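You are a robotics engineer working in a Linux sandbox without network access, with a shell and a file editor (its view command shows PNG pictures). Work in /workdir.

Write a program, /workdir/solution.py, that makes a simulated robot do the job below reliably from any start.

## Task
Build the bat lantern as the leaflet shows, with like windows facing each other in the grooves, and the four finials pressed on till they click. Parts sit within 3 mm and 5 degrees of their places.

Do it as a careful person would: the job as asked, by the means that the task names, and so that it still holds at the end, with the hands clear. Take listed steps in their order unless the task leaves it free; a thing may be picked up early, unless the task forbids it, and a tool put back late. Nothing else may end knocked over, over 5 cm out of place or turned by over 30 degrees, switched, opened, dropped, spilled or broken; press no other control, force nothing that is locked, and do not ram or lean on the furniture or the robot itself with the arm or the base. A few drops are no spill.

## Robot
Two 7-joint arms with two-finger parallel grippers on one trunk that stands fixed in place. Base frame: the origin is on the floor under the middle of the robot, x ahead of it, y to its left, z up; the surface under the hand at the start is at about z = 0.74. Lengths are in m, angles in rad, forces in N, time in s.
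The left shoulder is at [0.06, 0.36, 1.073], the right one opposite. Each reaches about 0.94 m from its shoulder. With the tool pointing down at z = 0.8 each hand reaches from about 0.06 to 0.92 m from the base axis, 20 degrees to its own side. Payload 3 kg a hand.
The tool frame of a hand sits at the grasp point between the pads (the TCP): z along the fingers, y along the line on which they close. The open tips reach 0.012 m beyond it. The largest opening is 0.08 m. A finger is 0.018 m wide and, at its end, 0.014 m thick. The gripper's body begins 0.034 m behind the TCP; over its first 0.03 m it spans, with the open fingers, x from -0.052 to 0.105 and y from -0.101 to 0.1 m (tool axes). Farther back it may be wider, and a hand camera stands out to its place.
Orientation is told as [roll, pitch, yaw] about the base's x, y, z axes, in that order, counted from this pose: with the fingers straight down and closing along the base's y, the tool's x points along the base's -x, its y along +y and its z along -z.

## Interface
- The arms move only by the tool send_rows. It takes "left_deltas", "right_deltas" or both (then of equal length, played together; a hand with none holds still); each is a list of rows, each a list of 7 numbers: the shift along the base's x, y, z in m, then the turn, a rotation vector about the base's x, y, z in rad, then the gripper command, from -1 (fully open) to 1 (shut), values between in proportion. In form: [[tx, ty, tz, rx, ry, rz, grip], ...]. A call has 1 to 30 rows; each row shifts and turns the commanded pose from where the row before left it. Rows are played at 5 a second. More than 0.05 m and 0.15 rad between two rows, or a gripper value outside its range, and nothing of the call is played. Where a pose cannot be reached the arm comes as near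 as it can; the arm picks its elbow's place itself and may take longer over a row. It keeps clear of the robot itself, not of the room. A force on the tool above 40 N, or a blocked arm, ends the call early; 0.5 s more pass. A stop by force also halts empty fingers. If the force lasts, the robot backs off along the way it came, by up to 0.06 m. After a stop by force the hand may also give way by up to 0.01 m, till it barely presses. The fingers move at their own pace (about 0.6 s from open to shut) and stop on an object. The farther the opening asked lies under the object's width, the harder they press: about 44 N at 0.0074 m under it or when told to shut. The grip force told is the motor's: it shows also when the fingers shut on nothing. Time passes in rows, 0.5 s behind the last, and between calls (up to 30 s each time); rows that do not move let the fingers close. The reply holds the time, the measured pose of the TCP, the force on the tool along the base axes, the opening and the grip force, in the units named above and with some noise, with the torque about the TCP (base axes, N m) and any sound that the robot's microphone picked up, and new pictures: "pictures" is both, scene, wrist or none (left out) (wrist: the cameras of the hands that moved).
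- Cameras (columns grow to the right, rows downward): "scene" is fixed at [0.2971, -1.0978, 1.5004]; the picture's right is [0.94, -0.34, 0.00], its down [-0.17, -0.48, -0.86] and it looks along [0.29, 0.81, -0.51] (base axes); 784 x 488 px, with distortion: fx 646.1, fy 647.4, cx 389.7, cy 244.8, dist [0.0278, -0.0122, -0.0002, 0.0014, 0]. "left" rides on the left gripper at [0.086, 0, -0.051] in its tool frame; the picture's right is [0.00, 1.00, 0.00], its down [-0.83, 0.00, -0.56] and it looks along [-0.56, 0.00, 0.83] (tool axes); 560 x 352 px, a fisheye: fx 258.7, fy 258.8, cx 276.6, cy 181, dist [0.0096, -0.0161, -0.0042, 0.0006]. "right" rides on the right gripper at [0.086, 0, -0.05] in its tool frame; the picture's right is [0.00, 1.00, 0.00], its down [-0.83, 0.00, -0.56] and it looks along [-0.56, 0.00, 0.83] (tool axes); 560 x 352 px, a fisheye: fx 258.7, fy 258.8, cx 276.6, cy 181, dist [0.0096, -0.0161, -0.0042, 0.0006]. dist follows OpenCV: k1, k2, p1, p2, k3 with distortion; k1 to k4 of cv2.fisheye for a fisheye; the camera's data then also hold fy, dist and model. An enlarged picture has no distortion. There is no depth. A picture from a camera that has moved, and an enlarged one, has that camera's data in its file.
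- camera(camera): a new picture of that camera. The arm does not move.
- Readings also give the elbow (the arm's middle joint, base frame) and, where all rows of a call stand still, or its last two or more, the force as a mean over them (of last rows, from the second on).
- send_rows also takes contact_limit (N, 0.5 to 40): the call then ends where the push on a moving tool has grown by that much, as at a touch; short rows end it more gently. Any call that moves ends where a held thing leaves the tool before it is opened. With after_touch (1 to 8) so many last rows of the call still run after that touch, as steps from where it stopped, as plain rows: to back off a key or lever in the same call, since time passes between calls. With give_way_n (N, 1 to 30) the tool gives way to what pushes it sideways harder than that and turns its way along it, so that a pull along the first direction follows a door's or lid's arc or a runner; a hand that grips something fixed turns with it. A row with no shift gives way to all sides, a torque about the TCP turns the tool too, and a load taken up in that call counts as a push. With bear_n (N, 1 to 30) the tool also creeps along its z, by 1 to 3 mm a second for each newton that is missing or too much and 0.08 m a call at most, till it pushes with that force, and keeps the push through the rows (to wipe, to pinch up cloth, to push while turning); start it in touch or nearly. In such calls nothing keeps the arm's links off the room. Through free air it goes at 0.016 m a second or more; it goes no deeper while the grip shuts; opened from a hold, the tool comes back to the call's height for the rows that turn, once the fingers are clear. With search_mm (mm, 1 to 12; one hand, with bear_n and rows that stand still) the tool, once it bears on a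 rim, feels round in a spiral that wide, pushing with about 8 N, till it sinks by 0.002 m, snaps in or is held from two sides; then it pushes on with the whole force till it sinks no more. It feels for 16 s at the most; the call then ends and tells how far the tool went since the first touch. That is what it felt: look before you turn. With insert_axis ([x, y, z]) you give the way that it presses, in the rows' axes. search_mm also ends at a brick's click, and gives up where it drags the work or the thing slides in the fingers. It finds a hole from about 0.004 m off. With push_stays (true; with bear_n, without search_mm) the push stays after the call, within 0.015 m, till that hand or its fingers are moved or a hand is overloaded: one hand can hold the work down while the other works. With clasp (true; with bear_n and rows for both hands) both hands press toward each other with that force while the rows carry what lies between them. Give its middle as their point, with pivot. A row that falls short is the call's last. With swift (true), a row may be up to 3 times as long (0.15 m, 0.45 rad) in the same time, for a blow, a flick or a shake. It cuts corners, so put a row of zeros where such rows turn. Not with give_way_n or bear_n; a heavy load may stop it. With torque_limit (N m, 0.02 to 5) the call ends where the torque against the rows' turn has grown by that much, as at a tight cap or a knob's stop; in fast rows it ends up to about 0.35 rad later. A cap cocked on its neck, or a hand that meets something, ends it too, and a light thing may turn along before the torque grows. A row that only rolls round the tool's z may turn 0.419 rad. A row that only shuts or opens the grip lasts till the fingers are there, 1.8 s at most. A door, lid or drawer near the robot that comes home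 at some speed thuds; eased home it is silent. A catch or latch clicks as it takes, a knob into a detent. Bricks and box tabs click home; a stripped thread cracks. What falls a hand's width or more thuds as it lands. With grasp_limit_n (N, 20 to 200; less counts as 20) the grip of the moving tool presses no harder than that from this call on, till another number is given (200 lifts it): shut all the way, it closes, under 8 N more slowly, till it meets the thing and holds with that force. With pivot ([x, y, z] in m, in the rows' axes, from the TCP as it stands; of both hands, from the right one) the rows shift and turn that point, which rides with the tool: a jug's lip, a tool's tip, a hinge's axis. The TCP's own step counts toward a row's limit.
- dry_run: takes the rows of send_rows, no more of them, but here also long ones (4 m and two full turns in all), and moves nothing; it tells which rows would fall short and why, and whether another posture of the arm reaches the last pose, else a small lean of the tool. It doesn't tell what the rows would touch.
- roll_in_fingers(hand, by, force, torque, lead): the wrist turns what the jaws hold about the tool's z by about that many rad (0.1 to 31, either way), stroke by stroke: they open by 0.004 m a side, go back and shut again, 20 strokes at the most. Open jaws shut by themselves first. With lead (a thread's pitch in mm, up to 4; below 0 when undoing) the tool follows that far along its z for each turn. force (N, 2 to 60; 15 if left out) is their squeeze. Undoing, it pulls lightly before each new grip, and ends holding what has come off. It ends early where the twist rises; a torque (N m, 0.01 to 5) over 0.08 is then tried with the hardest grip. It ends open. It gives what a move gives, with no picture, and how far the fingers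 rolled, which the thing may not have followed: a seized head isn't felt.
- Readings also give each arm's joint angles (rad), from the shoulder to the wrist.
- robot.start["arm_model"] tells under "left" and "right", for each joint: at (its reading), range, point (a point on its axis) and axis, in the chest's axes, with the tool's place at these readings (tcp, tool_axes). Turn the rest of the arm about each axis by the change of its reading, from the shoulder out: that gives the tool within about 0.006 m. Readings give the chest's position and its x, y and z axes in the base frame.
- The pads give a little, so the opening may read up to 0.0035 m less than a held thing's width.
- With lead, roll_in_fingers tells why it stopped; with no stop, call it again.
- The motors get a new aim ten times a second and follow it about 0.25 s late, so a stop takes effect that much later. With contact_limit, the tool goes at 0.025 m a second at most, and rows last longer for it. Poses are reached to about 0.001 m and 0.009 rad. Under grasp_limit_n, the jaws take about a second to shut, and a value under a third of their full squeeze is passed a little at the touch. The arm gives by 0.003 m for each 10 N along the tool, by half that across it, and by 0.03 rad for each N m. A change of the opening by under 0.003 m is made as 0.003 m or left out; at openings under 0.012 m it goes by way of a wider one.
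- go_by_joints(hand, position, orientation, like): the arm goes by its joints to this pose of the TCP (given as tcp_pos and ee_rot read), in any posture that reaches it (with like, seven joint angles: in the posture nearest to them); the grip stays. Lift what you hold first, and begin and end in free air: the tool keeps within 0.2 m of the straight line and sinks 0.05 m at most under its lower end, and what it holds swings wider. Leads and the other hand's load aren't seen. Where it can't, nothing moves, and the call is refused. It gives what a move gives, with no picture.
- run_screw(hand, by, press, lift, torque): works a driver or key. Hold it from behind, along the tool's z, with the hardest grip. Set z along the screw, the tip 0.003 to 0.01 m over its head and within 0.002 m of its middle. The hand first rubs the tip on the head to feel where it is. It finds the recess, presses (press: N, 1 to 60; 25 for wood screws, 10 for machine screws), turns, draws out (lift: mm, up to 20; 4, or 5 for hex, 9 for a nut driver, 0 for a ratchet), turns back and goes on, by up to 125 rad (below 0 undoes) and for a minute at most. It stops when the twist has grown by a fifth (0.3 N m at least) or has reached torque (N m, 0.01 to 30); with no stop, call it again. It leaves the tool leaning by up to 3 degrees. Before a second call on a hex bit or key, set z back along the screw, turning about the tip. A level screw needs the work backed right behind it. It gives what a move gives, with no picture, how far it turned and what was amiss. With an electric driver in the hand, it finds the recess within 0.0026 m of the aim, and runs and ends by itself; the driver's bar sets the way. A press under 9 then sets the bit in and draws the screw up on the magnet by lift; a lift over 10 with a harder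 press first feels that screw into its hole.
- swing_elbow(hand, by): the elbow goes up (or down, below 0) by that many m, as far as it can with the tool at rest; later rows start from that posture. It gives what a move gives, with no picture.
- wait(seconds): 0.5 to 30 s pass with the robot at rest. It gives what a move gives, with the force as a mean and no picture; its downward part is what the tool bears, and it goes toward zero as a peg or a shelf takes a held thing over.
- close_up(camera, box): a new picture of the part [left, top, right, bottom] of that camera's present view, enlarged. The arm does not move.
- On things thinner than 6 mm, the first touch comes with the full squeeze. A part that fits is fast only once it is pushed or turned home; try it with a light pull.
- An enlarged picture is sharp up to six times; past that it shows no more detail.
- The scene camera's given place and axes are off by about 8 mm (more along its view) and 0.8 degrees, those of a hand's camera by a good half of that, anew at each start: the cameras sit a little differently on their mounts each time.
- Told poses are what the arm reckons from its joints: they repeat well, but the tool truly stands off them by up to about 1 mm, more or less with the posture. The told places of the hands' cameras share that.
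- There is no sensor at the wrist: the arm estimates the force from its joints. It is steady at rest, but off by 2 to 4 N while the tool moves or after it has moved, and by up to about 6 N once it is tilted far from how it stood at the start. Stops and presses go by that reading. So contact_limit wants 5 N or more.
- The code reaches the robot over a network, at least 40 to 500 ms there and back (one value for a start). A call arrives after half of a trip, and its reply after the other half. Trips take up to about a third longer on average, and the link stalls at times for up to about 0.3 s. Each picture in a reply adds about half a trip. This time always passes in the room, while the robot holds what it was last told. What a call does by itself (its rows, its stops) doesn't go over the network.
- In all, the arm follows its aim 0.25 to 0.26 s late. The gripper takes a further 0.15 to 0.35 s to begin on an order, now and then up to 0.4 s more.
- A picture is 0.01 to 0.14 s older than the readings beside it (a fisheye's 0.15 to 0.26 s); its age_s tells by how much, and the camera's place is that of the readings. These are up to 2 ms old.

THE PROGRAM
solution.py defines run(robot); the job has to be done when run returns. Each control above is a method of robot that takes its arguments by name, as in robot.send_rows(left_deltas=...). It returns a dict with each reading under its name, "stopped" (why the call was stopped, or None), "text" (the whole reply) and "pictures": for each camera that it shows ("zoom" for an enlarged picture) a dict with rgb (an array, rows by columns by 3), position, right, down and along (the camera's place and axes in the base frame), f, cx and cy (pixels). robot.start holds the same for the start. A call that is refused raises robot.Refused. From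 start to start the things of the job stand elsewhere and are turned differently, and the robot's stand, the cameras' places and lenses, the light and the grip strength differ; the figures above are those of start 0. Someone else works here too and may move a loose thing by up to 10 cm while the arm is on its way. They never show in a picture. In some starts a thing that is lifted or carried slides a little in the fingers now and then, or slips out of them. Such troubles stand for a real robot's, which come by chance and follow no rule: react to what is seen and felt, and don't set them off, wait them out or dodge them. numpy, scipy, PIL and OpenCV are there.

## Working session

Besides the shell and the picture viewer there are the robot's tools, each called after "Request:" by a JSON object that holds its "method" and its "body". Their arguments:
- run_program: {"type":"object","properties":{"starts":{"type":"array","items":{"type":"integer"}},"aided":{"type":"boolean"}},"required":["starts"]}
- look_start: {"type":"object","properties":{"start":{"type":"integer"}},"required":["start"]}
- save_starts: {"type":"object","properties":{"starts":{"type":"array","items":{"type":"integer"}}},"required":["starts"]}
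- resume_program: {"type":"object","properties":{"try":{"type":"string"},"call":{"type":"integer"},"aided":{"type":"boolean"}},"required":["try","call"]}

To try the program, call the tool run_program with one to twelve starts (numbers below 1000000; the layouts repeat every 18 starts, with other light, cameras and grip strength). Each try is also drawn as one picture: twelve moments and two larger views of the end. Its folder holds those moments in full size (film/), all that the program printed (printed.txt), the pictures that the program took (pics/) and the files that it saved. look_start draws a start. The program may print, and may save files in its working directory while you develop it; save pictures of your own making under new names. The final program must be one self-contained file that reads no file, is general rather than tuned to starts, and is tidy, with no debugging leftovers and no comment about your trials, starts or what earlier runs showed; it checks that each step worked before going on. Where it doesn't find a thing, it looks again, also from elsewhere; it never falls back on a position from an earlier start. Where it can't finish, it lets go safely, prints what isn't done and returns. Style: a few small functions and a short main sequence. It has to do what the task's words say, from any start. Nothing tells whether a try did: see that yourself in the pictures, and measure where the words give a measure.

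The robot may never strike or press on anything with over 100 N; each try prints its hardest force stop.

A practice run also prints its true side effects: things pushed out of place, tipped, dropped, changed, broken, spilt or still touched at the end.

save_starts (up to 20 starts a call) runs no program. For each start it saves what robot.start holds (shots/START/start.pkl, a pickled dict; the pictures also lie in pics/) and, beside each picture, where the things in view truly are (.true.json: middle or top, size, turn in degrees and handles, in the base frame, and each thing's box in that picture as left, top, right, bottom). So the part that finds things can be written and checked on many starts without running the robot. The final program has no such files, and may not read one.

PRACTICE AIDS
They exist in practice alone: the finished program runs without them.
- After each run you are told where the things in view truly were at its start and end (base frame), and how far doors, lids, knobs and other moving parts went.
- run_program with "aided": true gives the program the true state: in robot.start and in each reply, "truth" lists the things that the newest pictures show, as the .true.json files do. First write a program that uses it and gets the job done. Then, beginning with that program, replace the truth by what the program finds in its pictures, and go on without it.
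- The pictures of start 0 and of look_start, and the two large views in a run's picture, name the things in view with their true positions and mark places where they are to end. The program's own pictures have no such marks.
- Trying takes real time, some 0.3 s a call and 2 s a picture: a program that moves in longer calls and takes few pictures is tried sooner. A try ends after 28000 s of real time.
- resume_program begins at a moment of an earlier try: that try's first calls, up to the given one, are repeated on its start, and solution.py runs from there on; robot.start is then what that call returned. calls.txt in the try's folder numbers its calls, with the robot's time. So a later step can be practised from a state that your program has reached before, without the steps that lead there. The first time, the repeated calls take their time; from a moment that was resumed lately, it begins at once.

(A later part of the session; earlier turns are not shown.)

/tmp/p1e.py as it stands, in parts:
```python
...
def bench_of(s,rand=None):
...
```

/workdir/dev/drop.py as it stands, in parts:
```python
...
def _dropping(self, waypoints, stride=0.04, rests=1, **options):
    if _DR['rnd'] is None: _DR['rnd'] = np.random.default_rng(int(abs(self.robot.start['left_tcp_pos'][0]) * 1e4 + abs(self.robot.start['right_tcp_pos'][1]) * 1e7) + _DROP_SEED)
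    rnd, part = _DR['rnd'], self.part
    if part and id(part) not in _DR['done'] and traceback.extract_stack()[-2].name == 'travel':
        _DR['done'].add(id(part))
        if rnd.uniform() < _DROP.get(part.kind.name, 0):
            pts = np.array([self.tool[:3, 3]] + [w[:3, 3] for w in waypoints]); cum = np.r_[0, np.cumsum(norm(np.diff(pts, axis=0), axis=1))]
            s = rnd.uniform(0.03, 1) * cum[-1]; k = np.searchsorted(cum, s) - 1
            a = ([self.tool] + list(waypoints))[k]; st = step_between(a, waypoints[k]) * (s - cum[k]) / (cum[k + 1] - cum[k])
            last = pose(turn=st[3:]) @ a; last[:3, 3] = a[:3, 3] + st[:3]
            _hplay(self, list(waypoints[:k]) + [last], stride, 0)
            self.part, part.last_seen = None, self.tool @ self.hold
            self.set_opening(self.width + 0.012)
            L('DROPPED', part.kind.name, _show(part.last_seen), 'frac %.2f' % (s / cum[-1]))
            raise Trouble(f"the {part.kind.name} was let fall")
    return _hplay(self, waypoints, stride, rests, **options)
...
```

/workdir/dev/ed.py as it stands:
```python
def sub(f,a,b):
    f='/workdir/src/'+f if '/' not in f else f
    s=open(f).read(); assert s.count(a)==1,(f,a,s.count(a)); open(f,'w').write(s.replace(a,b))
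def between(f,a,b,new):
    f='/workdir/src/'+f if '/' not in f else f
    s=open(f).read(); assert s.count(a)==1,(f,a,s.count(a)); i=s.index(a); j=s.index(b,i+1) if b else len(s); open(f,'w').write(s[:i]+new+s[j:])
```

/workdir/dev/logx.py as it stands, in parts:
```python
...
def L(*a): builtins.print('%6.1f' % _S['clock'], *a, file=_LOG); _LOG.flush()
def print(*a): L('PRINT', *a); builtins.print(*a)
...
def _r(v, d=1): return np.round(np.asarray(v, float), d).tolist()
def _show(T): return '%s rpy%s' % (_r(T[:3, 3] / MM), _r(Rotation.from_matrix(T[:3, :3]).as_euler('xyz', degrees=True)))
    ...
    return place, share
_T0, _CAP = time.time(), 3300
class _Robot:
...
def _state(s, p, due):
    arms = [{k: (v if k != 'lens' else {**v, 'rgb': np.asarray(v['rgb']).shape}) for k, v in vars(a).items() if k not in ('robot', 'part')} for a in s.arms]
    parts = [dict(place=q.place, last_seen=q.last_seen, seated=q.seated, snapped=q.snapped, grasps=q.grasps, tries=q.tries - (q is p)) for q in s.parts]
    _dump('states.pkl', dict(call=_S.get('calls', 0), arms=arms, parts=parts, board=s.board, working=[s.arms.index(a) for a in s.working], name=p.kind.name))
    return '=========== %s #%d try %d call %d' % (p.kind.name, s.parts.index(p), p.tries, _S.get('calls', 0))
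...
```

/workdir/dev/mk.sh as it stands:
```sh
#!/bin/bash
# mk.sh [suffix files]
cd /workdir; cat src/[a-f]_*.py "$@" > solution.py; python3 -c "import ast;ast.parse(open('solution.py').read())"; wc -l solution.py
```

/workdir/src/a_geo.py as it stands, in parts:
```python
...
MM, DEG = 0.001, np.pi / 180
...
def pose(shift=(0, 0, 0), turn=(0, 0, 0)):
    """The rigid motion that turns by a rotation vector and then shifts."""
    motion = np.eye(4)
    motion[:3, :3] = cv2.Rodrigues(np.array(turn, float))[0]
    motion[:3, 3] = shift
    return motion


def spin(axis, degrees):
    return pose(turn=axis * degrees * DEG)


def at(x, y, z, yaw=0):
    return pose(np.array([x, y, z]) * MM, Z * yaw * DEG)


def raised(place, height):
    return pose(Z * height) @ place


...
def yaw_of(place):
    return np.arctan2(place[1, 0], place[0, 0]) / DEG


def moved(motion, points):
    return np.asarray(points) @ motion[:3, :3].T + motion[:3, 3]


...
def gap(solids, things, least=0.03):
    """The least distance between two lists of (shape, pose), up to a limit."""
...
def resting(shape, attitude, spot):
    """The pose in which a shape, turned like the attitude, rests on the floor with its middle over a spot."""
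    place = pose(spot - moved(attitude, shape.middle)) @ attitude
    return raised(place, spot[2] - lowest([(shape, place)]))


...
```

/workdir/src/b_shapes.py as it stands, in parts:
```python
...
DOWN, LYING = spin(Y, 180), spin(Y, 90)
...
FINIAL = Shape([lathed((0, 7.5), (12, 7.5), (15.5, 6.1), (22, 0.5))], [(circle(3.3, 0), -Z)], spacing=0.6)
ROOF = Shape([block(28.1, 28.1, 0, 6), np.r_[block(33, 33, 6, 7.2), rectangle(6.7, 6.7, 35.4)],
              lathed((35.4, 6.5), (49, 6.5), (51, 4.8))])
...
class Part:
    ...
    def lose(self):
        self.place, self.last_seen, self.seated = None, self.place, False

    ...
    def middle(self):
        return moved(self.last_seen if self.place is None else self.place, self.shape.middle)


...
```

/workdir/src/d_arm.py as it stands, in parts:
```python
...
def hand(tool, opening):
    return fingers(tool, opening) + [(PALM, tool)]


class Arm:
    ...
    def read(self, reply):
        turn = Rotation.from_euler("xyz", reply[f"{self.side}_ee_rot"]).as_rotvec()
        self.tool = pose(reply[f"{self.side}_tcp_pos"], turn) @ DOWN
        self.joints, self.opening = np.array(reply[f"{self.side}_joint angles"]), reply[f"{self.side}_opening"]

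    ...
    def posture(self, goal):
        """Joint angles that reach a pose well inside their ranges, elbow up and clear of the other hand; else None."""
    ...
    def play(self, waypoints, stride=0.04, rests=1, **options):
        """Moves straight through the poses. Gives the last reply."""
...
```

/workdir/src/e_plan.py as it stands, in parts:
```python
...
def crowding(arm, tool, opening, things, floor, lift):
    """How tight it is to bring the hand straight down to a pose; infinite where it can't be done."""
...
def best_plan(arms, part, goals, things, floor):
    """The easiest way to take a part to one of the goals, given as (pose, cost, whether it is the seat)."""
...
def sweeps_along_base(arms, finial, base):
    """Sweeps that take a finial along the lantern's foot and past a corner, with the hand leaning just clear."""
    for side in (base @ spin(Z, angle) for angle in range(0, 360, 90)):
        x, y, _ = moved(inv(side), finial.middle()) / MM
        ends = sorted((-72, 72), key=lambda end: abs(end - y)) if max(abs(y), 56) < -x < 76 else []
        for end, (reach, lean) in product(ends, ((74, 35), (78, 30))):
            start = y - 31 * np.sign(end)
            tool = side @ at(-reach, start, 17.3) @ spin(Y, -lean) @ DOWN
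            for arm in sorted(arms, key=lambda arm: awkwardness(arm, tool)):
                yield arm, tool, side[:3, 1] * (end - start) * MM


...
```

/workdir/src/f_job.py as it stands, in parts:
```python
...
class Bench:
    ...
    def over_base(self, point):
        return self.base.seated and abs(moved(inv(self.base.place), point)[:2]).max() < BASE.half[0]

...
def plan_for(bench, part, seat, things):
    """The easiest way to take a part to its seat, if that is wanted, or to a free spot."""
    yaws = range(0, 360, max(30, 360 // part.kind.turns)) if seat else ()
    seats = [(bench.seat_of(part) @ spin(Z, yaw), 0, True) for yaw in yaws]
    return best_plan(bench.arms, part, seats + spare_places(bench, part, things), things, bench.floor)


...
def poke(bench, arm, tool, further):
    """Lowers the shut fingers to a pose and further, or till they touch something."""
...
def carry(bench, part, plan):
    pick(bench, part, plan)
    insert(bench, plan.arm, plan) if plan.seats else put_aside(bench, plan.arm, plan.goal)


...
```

```bash
cd /workdir && cat > /tmp/d1.py <<'E'
exec(open('/workdir/dev/sw.py').read().split("def job")[0])
for s in (15,8,9,0,2,17,16,3):
    b=bench_of(s)
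    for p in b.parts[1:]:
        if p.shape not in (ROOF,): p.place=b.base.place@p.seat; p.seated=True
    things=b.things()
    print(s,np.round(b.base.place[:2,3],3),round(yaw_of(b.base.place)))
    for reach,lean,head in ((74,35,0),(78,30,0),(74,50,180)):
      for arm in b.arms:
        out=[]
        for y in (-60,0,60):
            tool=b.base.place@at(-reach,y,17.3 if not head else 16,head)@spin(Y,lean if head else -lean)@DOWN
            lim=arm.limits.copy(); arm.limits=np.array([[-9,9]]*7,float); arm.limits[6]=lim[6]; j=arm.posture(tool); arm.limits=lim
            room=min(gap(hand(raised(tool,h),0),things) for h in (0,.015,.03,.06,.1))
            out.append('%5.1f r%.1f j3 %s j5 %s'%(crowding(arm,tool,0,things,0.746,0.04),room/MM,*(np.round(j[[3,5]],2) if j is not None else '--')))
        print('  ',lean,arm.side[0],' | '.join(out))
print(b.arms[0].limits, b.robot.start['arm_model']['left']['range'])
E
python3 /tmp/d1.py
```

```text
15 [ 0.712 -0.013] 1
   35 l   2.0 r3.0 j3 1.62 j5 0.37 |   2.0 r3.7 j3 1.75 j5 0.31 |   inf r3.0 j3 - j5 -
   35 r   inf r3.0 j3 - j5 - |   inf r3.7 j3 - j5 - |   2.1 r3.0 j3 1.69 j5 0.32
   30 l   2.3 r2.5 j3 1.64 j5 0.36 |   2.4 r2.5 j3 1.77 j5 0.29 |   inf r2.5 j3 1.87 j5 0.23
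   30 r   inf r2.5 j3 1.9 j5 0.18 |   inf r2.5 j3 1.82 j5 0.24 |   2.4 r2.5 j3 1.72 j5 0.3
   50 l   3.6 r1.8 j3 1.62 j5 0.53 |   3.7 r1.8 j3 1.76 j5 0.5 |   3.9 r1.8 j3 1.87 j5 0.49
   50 r   4.1 r1.8 j3 1.91 j5 0.47 |   3.9 r1.8 j3 1.81 j5 0.48 |   3.7 r1.8 j3 1.7 j5 0.5
8 [0.634 0.028] 2
   35 l   inf r3.0 j3 - j5 - |   inf r3.7 j3 - j5 - |   inf r3.0 j3 - j5 -
   35 r   inf r3.0 j3 - j5 - |   inf r3.7 j3 - j5 - |   inf r3.0 j3 - j5 -
   30 l   2.5 r2.5 j3 1.93 j5 0.33 |   inf r2.5 j3 - j5 - |   inf r2.5 j3 - j5 -
   30 r   inf r2.5 j3 - j5 - |   inf r2.5 j3 - j5 - |   2.4 r2.5 j3 1.84 j5 0.34
   50 l   3.7 r1.8 j3 1.93 j5 0.6 |   3.9 r1.8 j3 2.06 j5 0.59 |   4.1 r1.8 j3 2.17 j5 0.59
   50 r   4.0 r1.8 j3 2.07 j5 0.56 |   3.8 r1.8 j3 1.96 j5 0.57 |   3.6 r1.8 j3 1.83 j5 0.58
9 [ 0.589 -0.114] -7
   35 l   2.1 r3.0 j3 1.74 j5 0.41 |   inf r3.7 j3 - j5 - |   inf r3.0 j3 - j5 -
   35 r   inf r3.0 j3 - j5 - |   inf r3.7 j3 - j5 - |   inf r3.0 j3 - j5 -
   30 l   2.3 r2.5 j3 1.75 j5 0.38 |   2.5 r2.5 j3 1.89 j5 0.32 |   inf r2.5 j3 - j5 -
   30 r   inf r2.5 j3 - j5 - |   inf r2.5 j3 - j5 - |   inf r2.5 j3 - j5 -
   50 l   3.5 r1.8 j3 1.75 j5 0.6 |   3.7 r1.8 j3 1.89 j5 0.58 |   3.9 r1.8 j3 2.02 j5 0.57
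   50 r   4.2 r1.8 j3 2.42 j5 0.69 |   4.0 r1.8 j3 2.31 j5 0.67 |   3.8 r1.8 j3 2.19 j5 0.67
0 [ 0.66 -0.03] 0
   35 l   2.1 r3.0 j3 1.73 j5 0.39 |   inf r3.7 j3 - j5 - |   inf r3.0 j3 - j5 -
   35 r   inf r3.0 j3 - j5 - |   inf r3.7 j3 - j5 - |   inf r3.0 j3 - j5 -
   30 l   2.4 r2.5 j3 1.75 j5 0.36 |   2.5 r2.5 j3 1.88 j5 0.3 |   inf r2.5 j3 - j5 -
   30 r   inf r2.5 j3 - j5 - |   inf r2.5 j3 - j5 - |   2.5 r2.5 j3 1.88 j5 0.3
   50 l   3.6 r1.8 j3 1.74 j5 0.57 |   3.7 r1.8 j3 1.88 j5 0.56 |   3.9 r1.8 j3 2.0 j5 0.55
   50 r   4.1 r1.8 j3 2.1 j5 0.55 |   3.9 r1.8 j3 2.0 j5 0.55 |   3.7 r1.8 j3 1.88 j5 0.56
2 [ 0.657 -0.065] -7
   35 l   2.1 r3.0 j3 1.7 j5 0.34 |   inf r3.7 j3 - j5 - |   inf r3.0 j3 - j5 -
   35 r   inf r3.0 j3 - j5 - |   inf r3.7 j3 - j5 - |   inf r3.0 j3 - j5 -
   30 l   2.4 r2.5 j3 1.72 j5 0.31 |   inf r2.5 j3 1.84 j5 0.25 |   inf r2.5 j3 1.92 j5 0.2
   30 r   inf r2.5 j3 - j5 - |   inf r2.5 j3 - j5 - |   2.5 r2.5 j3 1.91 j5 0.34
   50 l   3.7 r1.8 j3 1.71 j5 0.51 |   3.8 r1.8 j3 1.83 j5 0.5 |   4.0 r1.8 j3 1.93 j5 0.49
   50 r   4.0 r1.8 j3 2.16 j5 0.6 |   3.8 r1.8 j3 2.05 j5 0.6 |   3.7 r1.8 j3 1.92 j5 0.61
17 [ 0.66  -0.012] -2
   35 l   inf r3.0 j3 - j5 - |   inf r3.7 j3 - j5 - |   inf r3.0 j3 - j5 -
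   35 r   inf r3.0 j3 - j5 - |   inf r3.7 j3 - j5 - |   inf r3.0 j3 - j5 -
   30 l   2.4 r2.5 j3 1.81 j5 0.32 |   2.5 r2.5 j3 1.92 j5 0.26 |   inf r2.5 j3 - j5 -
   30 r   inf r2.5 j3 - j5 - |   2.5 r2.5 j3 1.95 j5 0.28 |   2.4 r2.5 j3 1.83 j5 0.34
   50 l   3.7 r1.8 j3 1.8 j5 0.55 |   3.9 r1.8 j3 1.92 j5 0.54 |   4.1 r1.8 j3 2.03 j5 0.53
   50 r   4.0 r1.8 j3 2.07 j5 0.56 |   3.8 r1.8 j3 1.96 j5 0.57 |   3.6 r1.8 j3 1.83 j5 0.58
16 [ 0.66 -0.13] 0
   35 l   1.9 r3.0 j3 1.43 j5 0.51 |   1.8 r3.7 j3 1.63 j5 0.43 |   inf r3.0 j3 - j5 -
   35 r   inf r3.0 j3 - j5 - |   inf r3.7 j3 - j5 - |   inf r3.0 j3 - j5 -
   30 l   2.2 r2.5 j3 1.44 j5 0.51 |   2.3 r2.5 j3 1.64 j5 0.41 |   2.4 r2.5 j3 1.8 j5 0.34
   30 r   inf r2.5 j3 - j5 - |   inf r2.5 j3 - j5 - |   inf r2.5 j3 - j5 -
   50 l   3.3 r1.8 j3 1.44 j5 0.63 |   3.5 r1.8 j3 1.63 j5 0.59 |   3.6 r1.8 j3 1.79 j5 0.57
   50 r   inf r1.8 j3 2.34 j5 -0.92 |   4.3 r1.8 j3 2.15 j5 0.55 |   4.1 r1.8 j3 2.07 j5 0.55
3 [0.76 0.07] 0
   35 l   2.1 r3.0 j3 1.65 j5 0.27 |   inf r3.7 j3 1.73 j5 0.21 |   inf r3.0 j3 - j5 -
   35 r   2.1 r3.0 j3 1.61 j5 0.29 |   1.8 r3.7 j3 1.48 j5 0.36 |   1.9 r3.0 j3 1.29 j5 0.45
   30 l   2.3 r2.5 j3 1.68 j5 0.26 |   inf r2.5 j3 1.77 j5 0.19 |   inf r2.5 j3 1.83 j5 0.13
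   30 r   2.3 r2.5 j3 1.64 j5 0.28 |   2.2 r2.5 j3 1.5 j5 0.36 |   2.2 r2.5 j3 1.3 j5 0.47
   50 l   3.8 r1.8 j3 1.64 j5 0.43 |   4.0 r1.8 j3 1.74 j5 0.41 |   4.2 r1.8 j3 1.82 j5 0.39
   50 r   3.7 r1.8 j3 1.61 j5 0.44 |   3.5 r1.8 j3 1.47 j5 0.47 |   3.4 r1.8 j3 1.3 j5 0.51
[[-2.74234  2.74234]
 [-1.60788  1.60788]
 [-2.74234  2.74234]
 [ 0.65     2.91687]
 [-2.74234  2.74234]
 [ 0.25     3.00414]
 [-3.52774  1.95694]] [[-2.86234, 2.86234], [-1.72788, 1.72788], [-2.86234, 2.86234], [0.10472, 3.03687], [-2.86234, 2.86234], [-0.57596, 3.12414], [-3.64774, 2.07694]]
```

```bash
cd /workdir && python3 - <<'E'
exec(open('/workdir/dev/ed.py').read())
sub('e_plan.py','''        for end, (reach, lean) in product(ends, ((74, 35), (78, 30))):
            start = y - 31 * np.sign(end)
            tool = side @ at(-reach, start, 17.3) @ spin(Y, -lean) @ DOWN
''','''        for end, (reach, lean, roll) in product(ends, ((74, 35, 0), (78, 30, 0), (75, 50, 180))):
            start = y - 31 * np.sign(end)
            tool = side @ at(-reach, start, 17) @ spin(Y, -lean) @ DOWN @ spin(Z, roll)
''')
E
ONLY=1 G=0.4 timeout 550 python3 dev/sw.py $(seq 0 59) | sort -k5,5n | grep -v "side 0 " | grep "NONE\|side 180"
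cat > dev/wall.py <<'E'

# ======== dev harness: pushes a finial against the built lantern, and mis-aims another one
_W = dict(rnd=None, wall=0, miss=0)
_wadv = advance
def _to_wall(bench, part, rnd):
    for _ in range(30):
        side = bench.base.place @ spin(Z, rnd.choice([0, 0, 90, 270])); y = rnd.uniform(-40, 40)
        rest = np.eye(4) if rnd.uniform() < 0.15 else LYING
        spot = moved(side, np.array([-96, y, 0]) * MM)
        goals = [(resting(FINIAL, spin(Z, h) @ rest @ spin(Z, r), spot), rnd.uniform(0, 3), False) for h in range(0, 360, 30) for r in range(0, 360, 90)]
        things = bench.things(part)
        if gap([(FINIAL, goals[0][0])], things) < 0.012: continue
        pushes = [(arm, [side @ at(-x, y, 17) @ spin(Y, -lean) @ DOWN @ spin(Z, roll) for x in (128, end)]) for lean, roll, end in ((30, 0, 83), (50, 180, 80)) for arm in bench.arms]
        pushes = [p for p in pushes if all(crowding(p[0], t, 0, things, spot[2], 0.04) < 6 for t in p[1])]
        plan = pushes and best_plan(bench.arms, part, goals, things, bench.floor)
        if plan: break
    else: return L('HARNESS no way')
    L('HARNESS to wall', _show(inv(bench.base.place) @ side), y)
    carry(bench, part, plan); _W['wall'] += 5
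    arm, (a, b) = pushes[0]
    poke(bench, arm, a, 0)
    arm.play([b], 1.5 * MM, contact_limit=7)
    arm.play([pose(a[:3, 3] - b[:3, 3]) @ arm.tool, raised(a, 0.06)], 0.01)
    part.place = pose((b - a)[:3, 3] * 0.7) @ part.place; part.lose(); part.tries = 0
def advance(bench, part, due):
    if _W['rnd'] is None: _W['rnd'] = np.random.default_rng(int(abs(bench.robot.start['left_tcp_pos'][0]) * 1e4 + abs(bench.robot.start['right_tcp_pos'][1]) * 1e7) + _W_SEED)
    if due and part.shape is FINIAL and part.place is not None and _W['wall'] < 3 and bench.parts.index(part) >= 12 and not bench.over_base(part.middle()) and plan_for(bench, part, False, bench.things(part)):
        _W['wall'] += 1
        return _to_wall(bench, part, _W['rnd'])
    return _wadv(bench, part, due)
_waim = aim
def aim(bench, arm, turn):
    goal = _waim(bench, arm, turn)
    if arm.part.shape is FINIAL and _W['miss'] < 2 and not getattr(arm.part, 'missed', 0):
        _W['miss'] += 1; arm.part.missed = 1; a = _W['rnd'].uniform(0, 7); d = _W['rnd'].uniform(3, 8) * np.array([np.cos(a), np.sin(a), 0])
        L('HARNESS miss', _r(d)); goal = pose(d * MM) @ goal
    return goal
E
echo "_W_SEED = 1" > /tmp/seed.py; sed -i "s/last_seen=q.last_seen, seated=q.seated,/last_seen=q.last_seen, presses=q.presses, seated=q.seated,/" dev/logx.py; dev/mk.sh dev/logx.py /tmp/seed.py dev/wall.py
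```

```text
seed 0 L15 side 180 along -25 gap 3 yaw 88 2s: sweep r -178/50 [-1. 78.] ; fin:l-91/-14>0/-14*(22.8)
seed 1 L8 side 180 along 50 gap 4 yaw 56 2s: sweep l -178/50 [  2. -53.] ; fin:l-122/45>-90/-30*(14.0)
seed 15 L16 side 180 along 35 gap 3 yaw 92 up 1s: sweep l 0/-35 [ -0. -68.] ; fin:r91/-14>0/-14(6.4)
seed 16 L9 side 180 along -8 gap 4 yaw -83 up 1s: sweep r 173/50 [12. 95.] ; fin:r-29/-14>53/-14(6.3)
seed 23 L0 side 180 along 16 gap 1 yaw -88 2s: sweep l 0/-30 [ -0. -87.] ; fin:r91/-14>0/-14*(22.7)
seed 27 L0 side 180 along -20 gap 0 yaw -87 2s: sweep r -180/50 [ 0. 83.] ; fin:l-86/-30>0/44*(13.1)
seed 37 L2 side 180 along 18 gap 5 yaw 29 2s: sweep r 173/50 [-10. -85.] ; fin:l21/-30>-30/44*(14.6)
seed 39 L17 side 180 along 4 gap 1 yaw 85 2s: sweep l 178/50 [ -3. -99.] ; fin:r83/-30>90/44*(13.2)
seed 40 L10 side 180 along 21 gap 2 yaw 86 2s: sweep l 0/-30 [ -0. -82.] ; fin:r85/-30>90/44*(13.2)
seed 43 L9 side 180 along -50 gap 4 yaw 82 2s: sweep r 173/50 [ 6. 52.] ; fin:l-104/-14>0/-14*(22.9)
seed 45 L16 side 180 along 3 gap 4 yaw 274 2s: sweep l 0/-35 [  -0. -100.] ; fin:r94/-14>0/-14*(22.7)
seed 47 L1 side 180 along 28 gap 1 yaw 84 2s: sweep l 0/-30 [ -0. -75.] ; fin:r84/-30>90/44*(13.2)
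seed 52 L17 side 180 along 8 gap 2 yaw 188 2s: sweep l 178/50 [ -3. -95.] ; fin:l6/-15>0/-14*(25.0)
seed 56 L6 side 180 along -53 gap 3 yaw -89 2s: sweep r -3/-30 [ 3. 50.] ; fin:l-91/-30>-90/44*(13.1)
seed 57 L1 side 180 along -3 gap 2 yaw 303 2s: sweep l 0/-30 [  0. 100.] ; fin:r123/45>90/-30*(13.6)
seed 59 L14 side 180 along 36 gap 0 yaw 38 2s: sweep l 0/-30 [ -0. -67.] ; fin:l-141/45>-90/-29*(15.1)
seed 6 L8 side 180 along -17 gap 3 yaw -95 2s: sweep l -178/50 [-3. 86.] ; fin:l-93/-30>0/44*(13.1)
seed 7 L17 side 180 along 44 gap 0 yaw 277 2s: sweep l -2/-30 [ -2. -59.] ; fin:r95/-14>0/-14*(22.7)
1683 solution.py
```

```bash
cd /workdir && sed -i 's/_T0, _CAP = time.time(), 3300/_T0, _CAP = time.time(), 3600/' dev/logx.py && dev/mk.sh dev/logx.py /tmp/seed.py dev/wall.py
```

```text
1683 solution.py
```

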